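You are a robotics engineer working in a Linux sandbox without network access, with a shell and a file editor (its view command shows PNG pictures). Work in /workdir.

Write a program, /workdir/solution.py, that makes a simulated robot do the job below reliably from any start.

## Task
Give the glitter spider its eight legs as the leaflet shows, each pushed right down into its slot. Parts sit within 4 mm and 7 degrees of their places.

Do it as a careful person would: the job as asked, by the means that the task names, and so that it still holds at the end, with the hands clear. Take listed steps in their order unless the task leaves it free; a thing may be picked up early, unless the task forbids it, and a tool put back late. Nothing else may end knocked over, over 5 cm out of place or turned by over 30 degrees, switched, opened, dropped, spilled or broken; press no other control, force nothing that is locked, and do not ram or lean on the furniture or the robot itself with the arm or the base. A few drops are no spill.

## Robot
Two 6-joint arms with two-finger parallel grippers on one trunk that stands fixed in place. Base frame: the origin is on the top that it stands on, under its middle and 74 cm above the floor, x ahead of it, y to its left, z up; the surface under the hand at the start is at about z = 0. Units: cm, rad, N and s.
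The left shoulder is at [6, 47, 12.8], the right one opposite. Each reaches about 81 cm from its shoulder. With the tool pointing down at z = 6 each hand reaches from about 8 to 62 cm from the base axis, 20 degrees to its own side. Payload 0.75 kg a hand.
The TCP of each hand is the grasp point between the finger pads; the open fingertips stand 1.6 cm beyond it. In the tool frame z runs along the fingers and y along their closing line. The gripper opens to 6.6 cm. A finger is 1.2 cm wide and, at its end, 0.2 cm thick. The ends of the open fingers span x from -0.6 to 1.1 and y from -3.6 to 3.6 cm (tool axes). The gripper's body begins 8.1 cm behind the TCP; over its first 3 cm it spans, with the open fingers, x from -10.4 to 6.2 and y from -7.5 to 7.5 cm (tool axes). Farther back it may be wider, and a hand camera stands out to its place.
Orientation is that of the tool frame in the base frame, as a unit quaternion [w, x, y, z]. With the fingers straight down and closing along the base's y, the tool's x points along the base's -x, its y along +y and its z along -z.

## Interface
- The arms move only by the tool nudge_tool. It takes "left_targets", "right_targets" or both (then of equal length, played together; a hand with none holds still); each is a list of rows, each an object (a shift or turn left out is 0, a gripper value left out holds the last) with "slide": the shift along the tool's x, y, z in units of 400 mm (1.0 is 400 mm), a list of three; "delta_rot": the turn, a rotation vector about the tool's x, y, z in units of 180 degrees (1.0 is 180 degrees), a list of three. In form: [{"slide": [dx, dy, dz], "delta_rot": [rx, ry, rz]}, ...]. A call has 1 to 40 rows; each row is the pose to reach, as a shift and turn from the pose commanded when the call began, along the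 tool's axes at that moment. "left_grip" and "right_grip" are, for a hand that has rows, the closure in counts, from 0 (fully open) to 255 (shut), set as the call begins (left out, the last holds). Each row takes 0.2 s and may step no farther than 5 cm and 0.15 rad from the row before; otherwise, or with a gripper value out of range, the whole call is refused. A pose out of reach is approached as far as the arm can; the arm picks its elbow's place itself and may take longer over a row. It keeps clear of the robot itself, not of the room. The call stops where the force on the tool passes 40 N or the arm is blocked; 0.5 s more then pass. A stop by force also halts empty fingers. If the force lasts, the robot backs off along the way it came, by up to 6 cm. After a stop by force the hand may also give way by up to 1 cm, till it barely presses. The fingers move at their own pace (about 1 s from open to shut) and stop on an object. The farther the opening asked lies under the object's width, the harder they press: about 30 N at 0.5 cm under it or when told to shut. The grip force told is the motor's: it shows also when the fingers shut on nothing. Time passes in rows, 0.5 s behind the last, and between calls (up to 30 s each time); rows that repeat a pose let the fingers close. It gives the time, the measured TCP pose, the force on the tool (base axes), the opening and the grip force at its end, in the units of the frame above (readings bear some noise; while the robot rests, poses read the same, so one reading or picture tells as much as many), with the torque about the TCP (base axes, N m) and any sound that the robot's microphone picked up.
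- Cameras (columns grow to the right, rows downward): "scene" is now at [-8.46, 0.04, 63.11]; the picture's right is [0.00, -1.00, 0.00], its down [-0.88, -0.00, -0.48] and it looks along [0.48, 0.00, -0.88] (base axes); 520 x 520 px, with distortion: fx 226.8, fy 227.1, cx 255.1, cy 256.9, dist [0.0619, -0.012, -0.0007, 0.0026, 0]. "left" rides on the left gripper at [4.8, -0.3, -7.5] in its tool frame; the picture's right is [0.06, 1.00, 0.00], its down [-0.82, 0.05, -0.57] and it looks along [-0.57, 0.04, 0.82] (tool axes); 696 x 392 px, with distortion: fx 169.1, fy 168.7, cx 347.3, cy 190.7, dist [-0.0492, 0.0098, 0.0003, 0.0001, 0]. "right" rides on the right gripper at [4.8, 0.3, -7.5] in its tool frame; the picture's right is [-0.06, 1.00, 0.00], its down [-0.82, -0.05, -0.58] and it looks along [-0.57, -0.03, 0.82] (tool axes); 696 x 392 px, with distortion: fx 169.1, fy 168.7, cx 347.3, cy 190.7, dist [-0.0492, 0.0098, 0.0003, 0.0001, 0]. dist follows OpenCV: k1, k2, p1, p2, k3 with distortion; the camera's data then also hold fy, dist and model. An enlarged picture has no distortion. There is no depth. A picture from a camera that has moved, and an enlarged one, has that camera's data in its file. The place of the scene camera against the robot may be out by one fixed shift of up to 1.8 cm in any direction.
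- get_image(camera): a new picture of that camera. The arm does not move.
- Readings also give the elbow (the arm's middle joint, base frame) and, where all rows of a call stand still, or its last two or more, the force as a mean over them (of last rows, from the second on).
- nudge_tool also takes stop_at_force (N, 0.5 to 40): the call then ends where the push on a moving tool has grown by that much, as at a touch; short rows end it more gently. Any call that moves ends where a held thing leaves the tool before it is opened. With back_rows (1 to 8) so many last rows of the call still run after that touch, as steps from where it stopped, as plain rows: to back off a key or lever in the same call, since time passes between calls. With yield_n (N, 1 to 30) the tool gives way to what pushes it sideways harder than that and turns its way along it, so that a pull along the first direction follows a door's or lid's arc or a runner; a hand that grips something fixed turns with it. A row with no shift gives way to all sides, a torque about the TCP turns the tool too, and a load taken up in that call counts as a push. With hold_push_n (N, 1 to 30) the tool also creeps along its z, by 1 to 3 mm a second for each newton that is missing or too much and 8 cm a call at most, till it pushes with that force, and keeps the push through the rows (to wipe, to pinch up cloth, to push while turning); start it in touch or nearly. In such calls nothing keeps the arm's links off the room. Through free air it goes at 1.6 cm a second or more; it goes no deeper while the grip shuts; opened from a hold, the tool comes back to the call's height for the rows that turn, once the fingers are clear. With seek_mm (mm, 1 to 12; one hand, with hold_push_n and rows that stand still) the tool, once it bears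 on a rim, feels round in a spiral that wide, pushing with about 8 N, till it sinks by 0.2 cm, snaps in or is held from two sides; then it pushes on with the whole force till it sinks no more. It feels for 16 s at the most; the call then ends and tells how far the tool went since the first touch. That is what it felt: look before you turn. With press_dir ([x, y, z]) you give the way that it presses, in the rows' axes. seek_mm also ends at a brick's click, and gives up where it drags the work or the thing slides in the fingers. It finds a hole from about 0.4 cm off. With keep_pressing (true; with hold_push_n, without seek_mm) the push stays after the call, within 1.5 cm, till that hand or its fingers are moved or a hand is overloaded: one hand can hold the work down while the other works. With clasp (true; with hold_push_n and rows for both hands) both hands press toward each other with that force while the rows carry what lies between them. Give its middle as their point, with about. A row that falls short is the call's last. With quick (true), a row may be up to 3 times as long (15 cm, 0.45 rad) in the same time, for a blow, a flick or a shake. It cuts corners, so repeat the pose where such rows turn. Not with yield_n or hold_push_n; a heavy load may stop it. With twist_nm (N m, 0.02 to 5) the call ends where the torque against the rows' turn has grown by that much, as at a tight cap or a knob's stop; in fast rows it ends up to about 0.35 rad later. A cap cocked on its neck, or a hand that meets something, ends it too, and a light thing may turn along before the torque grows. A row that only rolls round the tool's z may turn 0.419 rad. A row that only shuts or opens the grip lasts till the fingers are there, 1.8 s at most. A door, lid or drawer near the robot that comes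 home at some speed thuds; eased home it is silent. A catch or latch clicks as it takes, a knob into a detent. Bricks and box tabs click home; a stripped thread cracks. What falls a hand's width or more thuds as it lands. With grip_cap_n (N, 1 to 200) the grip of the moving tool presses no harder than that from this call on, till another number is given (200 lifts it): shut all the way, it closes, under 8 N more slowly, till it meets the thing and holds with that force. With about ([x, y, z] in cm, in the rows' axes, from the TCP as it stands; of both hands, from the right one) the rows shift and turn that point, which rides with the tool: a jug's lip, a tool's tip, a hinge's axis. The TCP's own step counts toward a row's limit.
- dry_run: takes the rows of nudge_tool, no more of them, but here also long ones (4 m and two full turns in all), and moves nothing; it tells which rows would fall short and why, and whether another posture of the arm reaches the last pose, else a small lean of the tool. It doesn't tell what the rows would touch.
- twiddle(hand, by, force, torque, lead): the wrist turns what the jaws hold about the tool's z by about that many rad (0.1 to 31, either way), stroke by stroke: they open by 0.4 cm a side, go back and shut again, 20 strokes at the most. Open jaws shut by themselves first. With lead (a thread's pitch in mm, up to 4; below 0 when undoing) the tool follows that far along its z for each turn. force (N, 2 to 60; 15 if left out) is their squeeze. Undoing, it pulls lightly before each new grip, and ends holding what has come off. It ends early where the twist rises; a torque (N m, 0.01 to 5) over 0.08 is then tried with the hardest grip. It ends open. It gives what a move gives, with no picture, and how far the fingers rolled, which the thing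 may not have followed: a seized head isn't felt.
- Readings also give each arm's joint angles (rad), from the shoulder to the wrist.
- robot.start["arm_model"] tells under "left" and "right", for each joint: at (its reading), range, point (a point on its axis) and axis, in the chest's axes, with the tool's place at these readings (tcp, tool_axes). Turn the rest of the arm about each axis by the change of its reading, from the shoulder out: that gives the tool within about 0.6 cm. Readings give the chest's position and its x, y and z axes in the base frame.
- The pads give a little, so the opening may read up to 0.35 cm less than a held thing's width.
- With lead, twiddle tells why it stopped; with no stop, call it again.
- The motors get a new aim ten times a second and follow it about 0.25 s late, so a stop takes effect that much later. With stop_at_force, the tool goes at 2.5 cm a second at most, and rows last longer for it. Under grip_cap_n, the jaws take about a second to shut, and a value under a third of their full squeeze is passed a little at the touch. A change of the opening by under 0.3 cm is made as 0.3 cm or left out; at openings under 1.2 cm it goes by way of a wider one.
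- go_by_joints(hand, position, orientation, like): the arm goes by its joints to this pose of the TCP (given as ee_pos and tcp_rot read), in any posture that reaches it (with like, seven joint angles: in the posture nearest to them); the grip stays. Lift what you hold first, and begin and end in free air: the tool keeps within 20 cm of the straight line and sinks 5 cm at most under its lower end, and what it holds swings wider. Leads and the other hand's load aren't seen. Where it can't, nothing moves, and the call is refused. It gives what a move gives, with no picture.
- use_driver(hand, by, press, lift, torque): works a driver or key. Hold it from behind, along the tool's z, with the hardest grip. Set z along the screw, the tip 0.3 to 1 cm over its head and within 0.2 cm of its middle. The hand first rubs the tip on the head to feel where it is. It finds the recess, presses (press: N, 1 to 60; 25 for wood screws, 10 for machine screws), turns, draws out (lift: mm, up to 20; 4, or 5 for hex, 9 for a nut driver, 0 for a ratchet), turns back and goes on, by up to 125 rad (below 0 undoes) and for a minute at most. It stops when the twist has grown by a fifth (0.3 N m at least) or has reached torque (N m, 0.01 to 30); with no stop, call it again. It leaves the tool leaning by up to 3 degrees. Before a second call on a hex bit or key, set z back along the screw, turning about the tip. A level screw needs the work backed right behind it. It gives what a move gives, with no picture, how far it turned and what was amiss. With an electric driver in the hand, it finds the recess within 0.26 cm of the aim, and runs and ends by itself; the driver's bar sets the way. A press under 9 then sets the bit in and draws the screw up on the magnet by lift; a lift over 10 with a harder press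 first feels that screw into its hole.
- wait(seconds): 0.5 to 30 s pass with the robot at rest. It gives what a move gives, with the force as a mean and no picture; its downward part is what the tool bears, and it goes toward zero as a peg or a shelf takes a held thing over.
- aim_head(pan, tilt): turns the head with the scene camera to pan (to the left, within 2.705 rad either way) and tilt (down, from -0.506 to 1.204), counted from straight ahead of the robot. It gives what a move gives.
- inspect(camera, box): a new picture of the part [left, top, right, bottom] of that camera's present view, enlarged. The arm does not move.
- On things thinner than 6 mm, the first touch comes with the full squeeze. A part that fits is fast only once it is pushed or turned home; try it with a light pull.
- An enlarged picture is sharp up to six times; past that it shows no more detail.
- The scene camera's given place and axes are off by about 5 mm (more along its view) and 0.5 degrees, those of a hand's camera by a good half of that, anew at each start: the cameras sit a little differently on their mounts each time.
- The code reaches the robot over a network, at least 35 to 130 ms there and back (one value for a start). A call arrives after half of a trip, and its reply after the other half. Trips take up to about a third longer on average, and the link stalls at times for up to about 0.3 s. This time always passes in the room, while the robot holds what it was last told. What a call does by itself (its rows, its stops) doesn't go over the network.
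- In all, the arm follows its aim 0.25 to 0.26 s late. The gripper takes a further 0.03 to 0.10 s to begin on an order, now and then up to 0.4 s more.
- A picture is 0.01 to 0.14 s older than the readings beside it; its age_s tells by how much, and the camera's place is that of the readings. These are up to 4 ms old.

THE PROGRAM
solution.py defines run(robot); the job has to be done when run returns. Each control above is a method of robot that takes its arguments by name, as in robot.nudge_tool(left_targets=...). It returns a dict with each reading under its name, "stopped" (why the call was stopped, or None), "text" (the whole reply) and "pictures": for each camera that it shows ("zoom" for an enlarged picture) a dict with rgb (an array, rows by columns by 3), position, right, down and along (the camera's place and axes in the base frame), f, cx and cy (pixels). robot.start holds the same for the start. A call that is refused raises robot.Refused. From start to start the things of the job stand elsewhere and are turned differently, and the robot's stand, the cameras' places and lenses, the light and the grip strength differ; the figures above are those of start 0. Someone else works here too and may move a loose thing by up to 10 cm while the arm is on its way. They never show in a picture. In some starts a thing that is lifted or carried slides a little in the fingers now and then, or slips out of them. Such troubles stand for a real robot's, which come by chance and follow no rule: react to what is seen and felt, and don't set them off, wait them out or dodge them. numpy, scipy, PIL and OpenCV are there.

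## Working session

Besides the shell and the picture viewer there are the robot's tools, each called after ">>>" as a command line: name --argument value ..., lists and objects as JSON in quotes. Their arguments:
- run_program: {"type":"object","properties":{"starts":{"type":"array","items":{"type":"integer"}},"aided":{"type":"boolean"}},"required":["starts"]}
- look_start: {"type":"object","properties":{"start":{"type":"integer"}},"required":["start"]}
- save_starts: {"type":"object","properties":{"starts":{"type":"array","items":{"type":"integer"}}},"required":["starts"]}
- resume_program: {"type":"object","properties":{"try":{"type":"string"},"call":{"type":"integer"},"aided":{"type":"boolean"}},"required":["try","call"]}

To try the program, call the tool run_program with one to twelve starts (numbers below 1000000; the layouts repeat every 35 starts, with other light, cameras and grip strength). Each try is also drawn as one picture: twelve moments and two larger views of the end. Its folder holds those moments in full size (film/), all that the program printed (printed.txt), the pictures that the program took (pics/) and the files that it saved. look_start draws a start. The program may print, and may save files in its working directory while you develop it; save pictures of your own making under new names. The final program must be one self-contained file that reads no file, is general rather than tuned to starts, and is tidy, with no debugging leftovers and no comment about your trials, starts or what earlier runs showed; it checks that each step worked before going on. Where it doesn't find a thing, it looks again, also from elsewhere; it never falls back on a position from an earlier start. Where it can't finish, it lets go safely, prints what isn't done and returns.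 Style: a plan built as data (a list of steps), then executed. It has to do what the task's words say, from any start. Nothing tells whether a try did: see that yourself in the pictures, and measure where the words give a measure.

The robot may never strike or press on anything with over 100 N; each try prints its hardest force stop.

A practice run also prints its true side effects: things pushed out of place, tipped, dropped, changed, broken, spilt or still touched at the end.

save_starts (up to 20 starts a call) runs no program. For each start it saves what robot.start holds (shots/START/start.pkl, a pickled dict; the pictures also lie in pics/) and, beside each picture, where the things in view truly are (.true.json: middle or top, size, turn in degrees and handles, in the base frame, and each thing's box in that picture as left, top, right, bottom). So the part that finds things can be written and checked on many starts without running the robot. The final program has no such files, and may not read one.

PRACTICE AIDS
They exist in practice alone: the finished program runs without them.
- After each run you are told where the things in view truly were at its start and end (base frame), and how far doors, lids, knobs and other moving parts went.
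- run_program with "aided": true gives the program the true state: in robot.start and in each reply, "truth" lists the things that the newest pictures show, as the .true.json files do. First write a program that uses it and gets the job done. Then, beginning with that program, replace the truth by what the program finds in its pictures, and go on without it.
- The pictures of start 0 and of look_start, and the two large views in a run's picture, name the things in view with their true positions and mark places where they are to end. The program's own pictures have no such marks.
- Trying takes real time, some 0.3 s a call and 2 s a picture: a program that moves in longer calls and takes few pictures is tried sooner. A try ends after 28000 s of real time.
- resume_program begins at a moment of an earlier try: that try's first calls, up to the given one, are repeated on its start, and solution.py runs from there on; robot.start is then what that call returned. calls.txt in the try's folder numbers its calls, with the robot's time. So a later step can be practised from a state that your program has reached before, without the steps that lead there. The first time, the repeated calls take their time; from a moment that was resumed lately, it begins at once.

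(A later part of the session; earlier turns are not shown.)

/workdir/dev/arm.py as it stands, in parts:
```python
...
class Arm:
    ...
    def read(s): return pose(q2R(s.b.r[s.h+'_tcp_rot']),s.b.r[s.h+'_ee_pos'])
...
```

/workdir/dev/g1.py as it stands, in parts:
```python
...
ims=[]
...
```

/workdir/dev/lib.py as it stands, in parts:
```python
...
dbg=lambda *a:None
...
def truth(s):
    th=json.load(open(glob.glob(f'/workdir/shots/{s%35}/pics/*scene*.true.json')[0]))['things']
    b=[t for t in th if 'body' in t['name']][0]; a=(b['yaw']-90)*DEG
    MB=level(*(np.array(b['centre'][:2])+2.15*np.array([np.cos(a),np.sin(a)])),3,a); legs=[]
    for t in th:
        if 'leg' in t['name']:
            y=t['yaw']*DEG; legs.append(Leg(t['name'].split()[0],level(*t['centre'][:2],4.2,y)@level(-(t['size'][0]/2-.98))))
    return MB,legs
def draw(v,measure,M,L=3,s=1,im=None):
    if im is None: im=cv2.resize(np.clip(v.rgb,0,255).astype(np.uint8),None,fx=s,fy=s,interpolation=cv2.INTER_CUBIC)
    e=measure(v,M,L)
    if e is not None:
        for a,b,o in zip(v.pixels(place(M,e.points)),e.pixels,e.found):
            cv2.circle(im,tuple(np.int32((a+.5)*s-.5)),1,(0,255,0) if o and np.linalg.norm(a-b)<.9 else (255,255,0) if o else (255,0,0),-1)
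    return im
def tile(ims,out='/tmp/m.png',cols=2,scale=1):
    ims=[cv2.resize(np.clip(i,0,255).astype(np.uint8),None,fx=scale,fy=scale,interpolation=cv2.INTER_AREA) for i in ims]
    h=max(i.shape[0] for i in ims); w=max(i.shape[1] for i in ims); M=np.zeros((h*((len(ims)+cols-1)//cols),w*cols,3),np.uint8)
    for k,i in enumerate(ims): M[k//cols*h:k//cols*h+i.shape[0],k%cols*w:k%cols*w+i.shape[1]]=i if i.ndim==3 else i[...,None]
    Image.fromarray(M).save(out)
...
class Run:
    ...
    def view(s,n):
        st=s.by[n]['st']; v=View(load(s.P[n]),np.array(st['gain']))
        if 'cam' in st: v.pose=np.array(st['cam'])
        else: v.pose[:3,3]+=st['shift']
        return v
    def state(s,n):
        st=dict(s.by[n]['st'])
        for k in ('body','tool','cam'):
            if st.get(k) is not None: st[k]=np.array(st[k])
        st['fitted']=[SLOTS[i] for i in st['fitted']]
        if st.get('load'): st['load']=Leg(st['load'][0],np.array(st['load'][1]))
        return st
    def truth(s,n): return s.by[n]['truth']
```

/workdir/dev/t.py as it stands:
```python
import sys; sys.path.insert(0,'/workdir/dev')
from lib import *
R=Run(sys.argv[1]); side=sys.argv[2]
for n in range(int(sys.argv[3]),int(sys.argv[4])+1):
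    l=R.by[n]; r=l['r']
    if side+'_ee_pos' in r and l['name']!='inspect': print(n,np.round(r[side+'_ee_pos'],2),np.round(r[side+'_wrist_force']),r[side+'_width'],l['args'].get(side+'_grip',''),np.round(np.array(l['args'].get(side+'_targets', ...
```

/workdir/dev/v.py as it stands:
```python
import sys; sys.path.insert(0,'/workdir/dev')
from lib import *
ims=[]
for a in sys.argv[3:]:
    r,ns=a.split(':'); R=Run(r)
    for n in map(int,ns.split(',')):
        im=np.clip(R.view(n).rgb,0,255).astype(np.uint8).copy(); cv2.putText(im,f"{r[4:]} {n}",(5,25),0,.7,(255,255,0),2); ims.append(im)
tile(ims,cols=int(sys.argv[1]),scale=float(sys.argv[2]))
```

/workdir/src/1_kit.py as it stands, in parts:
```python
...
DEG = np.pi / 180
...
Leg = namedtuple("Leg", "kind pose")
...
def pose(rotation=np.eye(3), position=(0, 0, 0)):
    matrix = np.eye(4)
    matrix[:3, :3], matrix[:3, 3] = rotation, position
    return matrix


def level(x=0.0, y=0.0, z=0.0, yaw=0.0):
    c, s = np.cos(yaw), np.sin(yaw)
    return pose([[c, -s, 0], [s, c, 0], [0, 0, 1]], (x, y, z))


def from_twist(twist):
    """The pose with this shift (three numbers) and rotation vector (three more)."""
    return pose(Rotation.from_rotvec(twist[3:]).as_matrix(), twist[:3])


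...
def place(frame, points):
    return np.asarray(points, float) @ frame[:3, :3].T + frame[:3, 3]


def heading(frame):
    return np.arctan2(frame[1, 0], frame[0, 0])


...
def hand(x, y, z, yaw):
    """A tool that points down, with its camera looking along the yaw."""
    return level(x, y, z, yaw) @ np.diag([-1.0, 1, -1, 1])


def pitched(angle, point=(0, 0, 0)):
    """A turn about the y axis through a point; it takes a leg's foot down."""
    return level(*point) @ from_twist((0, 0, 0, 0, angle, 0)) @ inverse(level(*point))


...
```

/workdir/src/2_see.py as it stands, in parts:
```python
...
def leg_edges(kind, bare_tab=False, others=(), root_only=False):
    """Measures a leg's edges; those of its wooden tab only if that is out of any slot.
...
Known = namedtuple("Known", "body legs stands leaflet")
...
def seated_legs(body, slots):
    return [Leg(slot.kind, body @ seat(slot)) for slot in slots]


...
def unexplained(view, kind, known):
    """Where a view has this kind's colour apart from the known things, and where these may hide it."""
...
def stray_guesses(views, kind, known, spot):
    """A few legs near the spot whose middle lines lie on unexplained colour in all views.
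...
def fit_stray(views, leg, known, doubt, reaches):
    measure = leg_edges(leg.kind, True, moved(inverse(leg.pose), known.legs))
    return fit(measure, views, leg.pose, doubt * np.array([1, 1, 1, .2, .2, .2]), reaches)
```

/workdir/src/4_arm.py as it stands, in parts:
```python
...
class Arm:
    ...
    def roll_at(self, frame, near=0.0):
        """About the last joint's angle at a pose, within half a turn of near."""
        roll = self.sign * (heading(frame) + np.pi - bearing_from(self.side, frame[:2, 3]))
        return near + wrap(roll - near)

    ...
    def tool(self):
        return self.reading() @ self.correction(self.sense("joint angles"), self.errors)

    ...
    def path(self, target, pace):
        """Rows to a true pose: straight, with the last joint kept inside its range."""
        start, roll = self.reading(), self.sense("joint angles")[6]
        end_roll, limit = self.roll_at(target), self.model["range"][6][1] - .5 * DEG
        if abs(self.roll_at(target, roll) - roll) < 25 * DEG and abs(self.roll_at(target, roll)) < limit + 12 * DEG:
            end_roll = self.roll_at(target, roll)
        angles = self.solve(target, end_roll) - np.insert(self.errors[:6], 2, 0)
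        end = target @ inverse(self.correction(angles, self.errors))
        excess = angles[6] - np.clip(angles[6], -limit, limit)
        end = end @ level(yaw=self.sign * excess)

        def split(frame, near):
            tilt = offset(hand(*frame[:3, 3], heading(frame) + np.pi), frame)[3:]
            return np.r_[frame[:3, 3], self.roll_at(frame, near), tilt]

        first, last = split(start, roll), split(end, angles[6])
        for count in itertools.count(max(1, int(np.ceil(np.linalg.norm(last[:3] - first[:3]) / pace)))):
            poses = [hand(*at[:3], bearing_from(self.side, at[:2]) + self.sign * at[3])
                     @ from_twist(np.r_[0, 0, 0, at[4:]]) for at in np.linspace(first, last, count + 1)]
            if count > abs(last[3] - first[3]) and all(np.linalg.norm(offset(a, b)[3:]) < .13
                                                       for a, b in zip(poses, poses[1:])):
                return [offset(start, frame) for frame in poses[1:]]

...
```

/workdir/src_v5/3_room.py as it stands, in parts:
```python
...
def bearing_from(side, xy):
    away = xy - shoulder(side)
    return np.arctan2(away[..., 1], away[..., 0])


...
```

```bash
cd /workdir && grep -h "TEXT" runs/021_*/dbg.txt | sed -E 's/^\[[0-9]+\] //; s/[0-9]+(\.[0-9]+)?/N/g; s/(left|right)/S/g' | cut -c1-170 | sort | uniq -c | sort -rn; grep -E "^\[6[34][0-9]\] TEXT" runs/021_start1/dbg.txt | cut -c1-250; python3 dev/t.py 021_start1 left 636 640; python3 dev/v.py 4 .6 021_start5:640,642,644,646 021_start7:418,420,422,424
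```

```text
     14 TEXT heard: thud
     13 TEXT S hand out of reach, approached as far as the arm can: row N (row N: joint N at its end (N is at the shoulder); short by N cm and N rad)
     11 TEXT S hand out of reach, approached as far as the arm can: row N (row N: the arm is stretched; short by N cm and N rad)
      4 TEXT heard: thud, thud
      1 TEXT stopped in row N (S hand): the force on the tool passed its limit at N N (the readings are from after the stop); the commanded pose is now the measured one
      1 TEXT S hand out of reach, approached as far as the arm can: row N (row N: the arm can't take that pose from this posture; short by N cm and N rad)
[638] TEXT left hand out of reach, approached as far as the arm can: row 13 (row 13: joint 5 at its end (1 is at the shoulder); short by 0.3 cm and 0.07 rad)
[639] TEXT left hand out of reach, approached as far as the arm can: row 1 (row 1: joint 5 at its end (1 is at the shoulder); short by 0.3 cm and 0.07 rad)
[642] TEXT right hand out of reach, approached as far as the arm can: row 17 (row 17: joint 5 at its end (1 is at the shoulder); short by 0.3 cm and 0.052 rad)
[648] TEXT right hand out of reach, approached as far as the arm can: row 1 (row 1: the arm is stretched; short by 1.5 cm and 0.0 rad)
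636 [41.08 12.77 26.03] [-5.  4. -4.] 1.29  [ -0.4  -0.1 -15. ] 
638 [36.33  9.82 25.5 ] [-4.  3. -2.] 1.29  [ 4.2 10.2  0.8] 
639 [36.08  9.71 25.02] [-2.  3. -3.] 1.29  [14.7 -6.4  4. ] 
640 [36.03  9.72 25.11] [-1.  2. -2.] 1.29  [0 0 0] 
```

View /tmp/m.png

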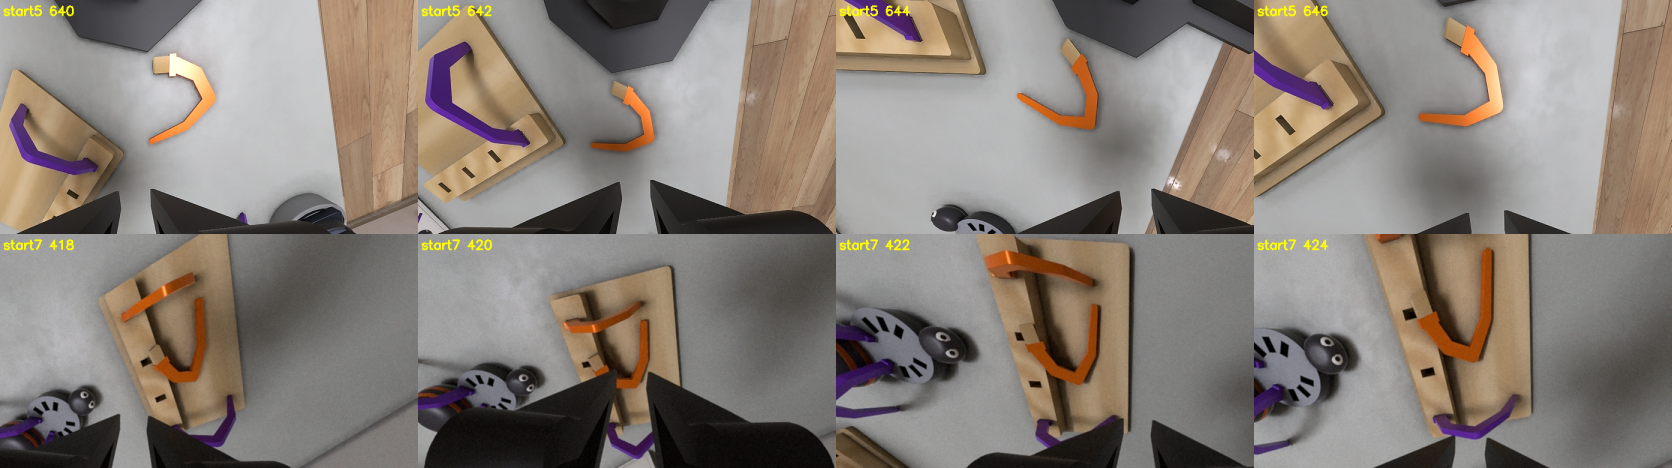

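```bash
cd /workdir && python3 - <<'E'
p='src/4_arm.py'; s=open(p).read()
s=s.replace("roll = self.sign * (heading(frame) + np.pi - bearing_from(self.side, frame[:2, 3]))","roll = self.sign * (yaw_and_tilt(frame)[0] - bearing_from(self.side, frame[:2, 3]))")
a=s.index("        def split(frame, near):"); b=s.index("            if count > abs(")
s=s[:a]+'''        first, last = (np.r_[frame[:3, 3], self.roll_at(frame, near), yaw_and_tilt(frame)[1]]
                       for frame, near in ((start, roll), (end, angles[6])))
        for count in itertools.count(max(1, int(np.ceil(np.linalg.norm(last[:3] - first[:3]) / pace)))):
            poses = [from_twist(np.delete(at, 3)) @ hand(0, 0, 0, bearing_from(self.side, at[:2]) + self.sign * at[3])
                     for at in np.linspace(first, last, count + 1)]
'''+s[b:]
open(p,'w').write(s)
p='src/1_kit.py'; s=open(p).read()
s=s.replace('''def pitched(angle''','''def yaw_and_tilt(tool):
    """A tool's turn as the yaw of one that points down, and the level rotation vector that then tilts it."""
    axis = np.cross((0, 0, -1), tool[:3, 2])
    tilt = axis / np.sinc(np.arccos(np.clip(-tool[2, 2], -1, 1)) / np.pi)
    return heading(from_twist(np.r_[0, 0, 0, -tilt]) @ tool) + np.pi, tilt


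def pitched(angle''')
open(p,'w').write(s)
E
cat > dev/h0.py <<'E'
from lib import *
import re,lib
C={'long':(5.29,0,2.82),'short':(4.1,0,1.7)}
def events(run):
    out=[]
    for d in sorted(glob.glob(f'/workdir/runs/{run}_*'),key=lambda d:int(re.search(r'start(\d+)',d)[1])):
        kind=None; spots=None
        for l in open(d+'/dbg.txt'):
            m=re.search(r"kind='(\w+)'",l); kind=m[1] if m else kind
            m=re.match(r'\[(\d+)\] spots \[(.*?)\]',l)
            if m: spots=list(np.array(m[2].split(),float).reshape(-1,2))
            m=re.match(r'\[(\d+)\] located',l)
            if m: out.append((d,int(m[1]),kind,np.r_[spots.pop(0),2.5]))
    return out
RS={}
def event(e):
    d,n,kind,spot=e; R=RS.setdefault(d,None) or Run(d); RS[d]=R
    ns=[k for k in sorted(R.P) if k<=n][-4:]; views=[R.view(k) for k in ns]; st=R.state(n)
    scene=[k for k in sorted(R.P) if k<ns[0] and R.by[k]['args'].get('camera')=='scene' and R.by[k]['name']=='inspect'][-3:]
    th=list({tuple(t['centre']):t for k in scene+ns for t in R.truth(k) or [] if 'leg' in t['name']}.values())
    s=int(d.split('start')[-1]); stands=truth(s)[1]; legs=[]; strays=[]
    seated=seated_legs(st['body'],st['fitted'])
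    for t in th:
        k=t['name'].split()[0]; c=np.array(t['centre'])
        if any(l.kind==k and np.linalg.norm(place(l.pose,C[k])-c)<1.8 for l in seated) and t.get('tilt',0)<5: continue
        if any(l.kind==k and np.linalg.norm(place(l.pose,C[k])[:2]-c[:2])<2 and abs(place(l.pose,C[k])[2]-c[2])<.15 for l in stands): legs.append(Leg(k,level(*c,t['yaw']*DEG)@level(*-np.array(C[k]))))
        elif k==kind and np.linalg.norm(c[:2]-spot[:2])<13: strays.append(t)
    return views,kind,spot,Known(st['body'],legs+seated,stands,None),(strays[0] if strays else None)
if __name__=='__main__':
    E=events(sys.argv[1]); ims=[]
    for i in (map(int,sys.argv[2:]) if sys.argv[2:] else range(len(E))):
        views,kind,spot,known,t=event(E[i])
        gs=stray_guesses(views,kind,known,spot); fs=[fit_stray(views,g,known,.7,(14,10,6,4,2.5)) for g in gs]
        f=max(fs,key=lambda f:f.count,default=None)
        ok=t and f and np.linalg.norm(place(f.pose,C[kind])-t['centre'])<1.7 and abs(np.degrees(np.arccos(f.pose[2,2]))-t.get('tilt',0))<8
        print(i,('ok' if ok else 'BAD') if t else 'none',f and f'{f.share:.2f}',end=' | ')
        if sys.argv[2:]:
            print(E[i][:2],t and (t['centre'],t.get('tilt')))
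            for g,x in zip(gs,fs): print('   ',np.round(place(g.pose,C[kind]),1),round(np.degrees(np.arccos(g.pose[2,2]))),'->',np.round(place(x.pose,C[kind]),1),round(np.degrees(np.arccos(x.pose[2,2]))),x.count)
            for v in views:
                im=draw(v,leg_edges(kind,True),f.pose,6); lo,hi=unexplained(v,kind,known); im[lo&(np.indices(lo.shape).sum(0)%3==0)]=(0,0,255); ims.append(im)
    if ims: tile(ims,cols=4,scale=.65)
E
cd dev; python3 h0.py 021
```

```text
0 ok 0.78 | 1 ok 0.84 | 2 ok 0.82 | 3 ok 0.78 | 4 ok 0.66 | 5 ok 0.64 | 6 ok 0.53 | 7 ok 0.73 | 8 ok 0.64 | 9 ok 0.43 | 10 ok 0.73 | 11 ok 0.57 | 12 ok 0.60 | 13 ok 0.45 | 14 ok 0.67 | 15 ok 0.67 | 16 ok 0.59 | 17 ok 0.70 | 18 none 0.11 | 19 none None | 20 none 0.13 | 21 none None | 22 BAD 0.25 | 23 none None | 24 none 0.12 | 25 BAD 0.27 | 26 none 0.17 | 27 ok 0.56 | 28 ok 0.55 | 29 ok 0.36 | 30 none 0.41 | 31 BAD 0.29 | 32 none None | 33 none 0.50 | 34 BAD 0.33 | 35 ok 0.39 | 36 ok 0.77 | 37 ok 0.84 | 38 ok 0.67 | 39 ok 0.62 | 40 ok 0.40 | 41 none 0.53 | 42 ok 0.32 | 43 ok 0.31 | 44 ok 0.52 | 45 none 0.35 | 46 BAD 0.35 | 47 ok 0.33 | 
```

```bash
cd /workdir && wc -l src/*.py && cat src/1_kit.py
```

```text
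  143 src/1_kit.py
  486 src/2_see.py
  135 src/3_room.py
  110 src/3_stray.py
  194 src/4_arm.py
  615 src/5_job.py
    8 src/build.py
   46 src/dbg.py
 1737 total
"""Gives the glitter spider its eight legs, in the order of the leaflet.

The scene camera finds the body and the legs. The body is slid to where both arms can work on it,
and each arm learns its own errors by looking at the slots. Each leg is then drawn from its board,
steered into its slot by the hand's camera, pushed home and checked. Units: cm, rad, N.
"""
import contextlib
import itertools
from collections import namedtuple

import cv2
import numpy as np
from scipy.optimize import least_squares
from scipy.spatial.transform import Rotation

DEG = np.pi / 180

# ---------------------------------------------------------------------------------------- the kit

# Body frame: the middle of the slotted top, x toward the head.
BODY_TOP, BODY_RADIUS = 3.0, 4.7
SLOT_RING, SLOT_LENGTH, SLOT_WIDTH = 3.03, 1.7, 0.9
HEAD, HEAD_RADIUS = np.array([6.35, 0, -0.8]), 2.25
TAIL, TAIL_RADIUS = np.array([-8.7, 0, 0.5]), 4.4

# Each slot's bearing from the head, the leg that the leaflet gives it (long is purple, short orange), and
# the place (x, z) on that leg's thigh for the tool: as low as the leg's neighbour leaves room for the fingers.
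Slot = namedtuple("Slot", "name bearing kind thigh")
SLOTS = [Slot(f"{row} {side}", sign * bearing * DEG, kind, thigh)
         for row, bearing, kind, thigh in (("rear", 140, "long", (.85, 4.0)), ("third", 107, "short", (1.65, 5.3)),
                                           ("second", 73, "short", (1.2, 4.5)), ("front", 40, "long", (1.05, 4.6)))
         for side, sign in (("left", 1), ("right", -1))]

# Leg frame: on the tab's axis at the underside of the collar, x toward the foot, z up.
LEG_THICKNESS, TAB_DEPTH, BOARD_TOP = 0.8, 2.0, 4.2
ROOT = [(-.98, .9), (-.98, 0), (-.8, 0), (-.8, -1.8), (-.7, -2), (.7, -2), (.8, -1.8), (.8, 0), (1.2, 0), (1.2, .9)]
OUTLINE = {
    "long": np.array(ROOT + [(.96, .9), (2.04, 4.39), (4.94, 6.75), (8.29, 3.28), (10.82, -2.72), (11.1, -2.96),
                             (11.5, -2.85), (11.55, -2.45), (9.31, 3.89), (5.51, 8.41), (5.17, 8.6), (4.78, 8.59),
                             (4.4, 8.32), (.76, 5.22), (-.7, .9)]),
    "short": np.array(ROOT + [(.99, .9), (1.84, 3.13), (3.95, 4.59), (6.5, 2.24), (8.45, -2.75), (8.72, -2.97),
                              (9.1, -2.9), (9.17, -2.46), (7.56, 2.86), (4.55, 6.2), (4.18, 6.39), (3.75, 6.34),
                              (3.41, 6.09), (.61, 4.05), (-.7, .9)]),
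}
SPINE = {"long": np.array([(0, .45), (1.4, 4.8), (4.97, 7.7), (8.8, 3.6), (11.1, -2.4)]),
         "short": np.array([(0, .45), (1.22, 3.6), (3.98, 5.5), (7.03, 2.55), (8.75, -2.4)])}

LEAFLET_WIDTH, LEAFLET_LEAN = 42.0, 32 * DEG

# A leg somewhere in the room.
Leg = namedtuple("Leg", "kind pose")


# ------------------------------------------------------------------------------------------ poses

def pose(rotation=np.eye(3), position=(0, 0, 0)):
    matrix = np.eye(4)
    matrix[:3, :3], matrix[:3, 3] = rotation, position
    return matrix


def level(x=0.0, y=0.0, z=0.0, yaw=0.0):
    c, s = np.cos(yaw), np.sin(yaw)
    return pose([[c, -s, 0], [s, c, 0], [0, 0, 1]], (x, y, z))


def from_twist(twist):
    """The pose with this shift (three numbers) and rotation vector (three more)."""
    return pose(Rotation.from_rotvec(twist[3:]).as_matrix(), twist[:3])


def inverse(frame):
    return pose(frame[:3, :3].T, -frame[:3, :3].T @ frame[:3, 3])


def offset(frame, other):
    """The twist that leads from one pose to the other, in the axes of the first."""
    between = inverse(frame) @ other
    return np.r_[between[:3, 3], Rotation.from_matrix(between[:3, :3]).as_rotvec()]


def place(frame, points):
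    return np.asarray(points, float) @ frame[:3, :3].T + frame[:3, 3]


def heading(frame):
    return np.arctan2(frame[1, 0], frame[0, 0])


def wrap(angle):
    return (angle + np.pi) % (2 * np.pi) - np.pi


def raised(frame, height):
    return level(z=height) @ frame


def hand(x, y, z, yaw):
    """A tool that points down, with its camera looking along the yaw."""
    return level(x, y, z, yaw) @ np.diag([-1.0, 1, -1, 1])


def yaw_and_tilt(tool):
    """A tool's turn as the yaw of one that points down, and the level rotation vector that then tilts it."""
    axis = np.cross((0, 0, -1), tool[:3, 2])
    tilt = axis / np.sinc(np.arccos(np.clip(-tool[2, 2], -1, 1)) / np.pi)
    return heading(from_twist(np.r_[0, 0, 0, -tilt]) @ tool) + np.pi, tilt


def pitched(angle, point=(0, 0, 0)):
    """A turn about the y axis through a point; it takes a leg's foot down."""
    return level(*point) @ from_twist((0, 0, 0, 0, angle, 0)) @ inverse(level(*point))


def seat(slot):
    """A seated leg's pose in the body frame."""
    return level(yaw=slot.bearing) @ level(SLOT_RING)


def thigh_hold(slot):
    """The tool on the thigh of the leg for this slot, in the leg's frame."""
    return hand(slot.thigh[0], 0, slot.thigh[1], 0)


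def upright(profile, y=0.0):
    """Points (x, z) of a leg's side view as points of the leg frame."""
    return np.c_[profile[:, 0], np.full(len(profile), y), profile[:, 1]]


def ring(radius, bearings, z=0.0):
    return np.c_[radius * np.cos(bearings), radius * np.sin(bearings), np.full(len(bearings), z)]


def corners(middle, half):
    return np.array(middle) + np.array(list(itertools.product((-1, 1), repeat=3))) * half


def along(line, count):
    """Evenly spaced points on a polyline."""
    run = np.r_[0, np.cumsum(np.linalg.norm(np.diff(line, axis=0), axis=1))]
    return np.stack([np.interp(np.linspace(0, run[-1], count), run, column) for column in line.T], 1)
```

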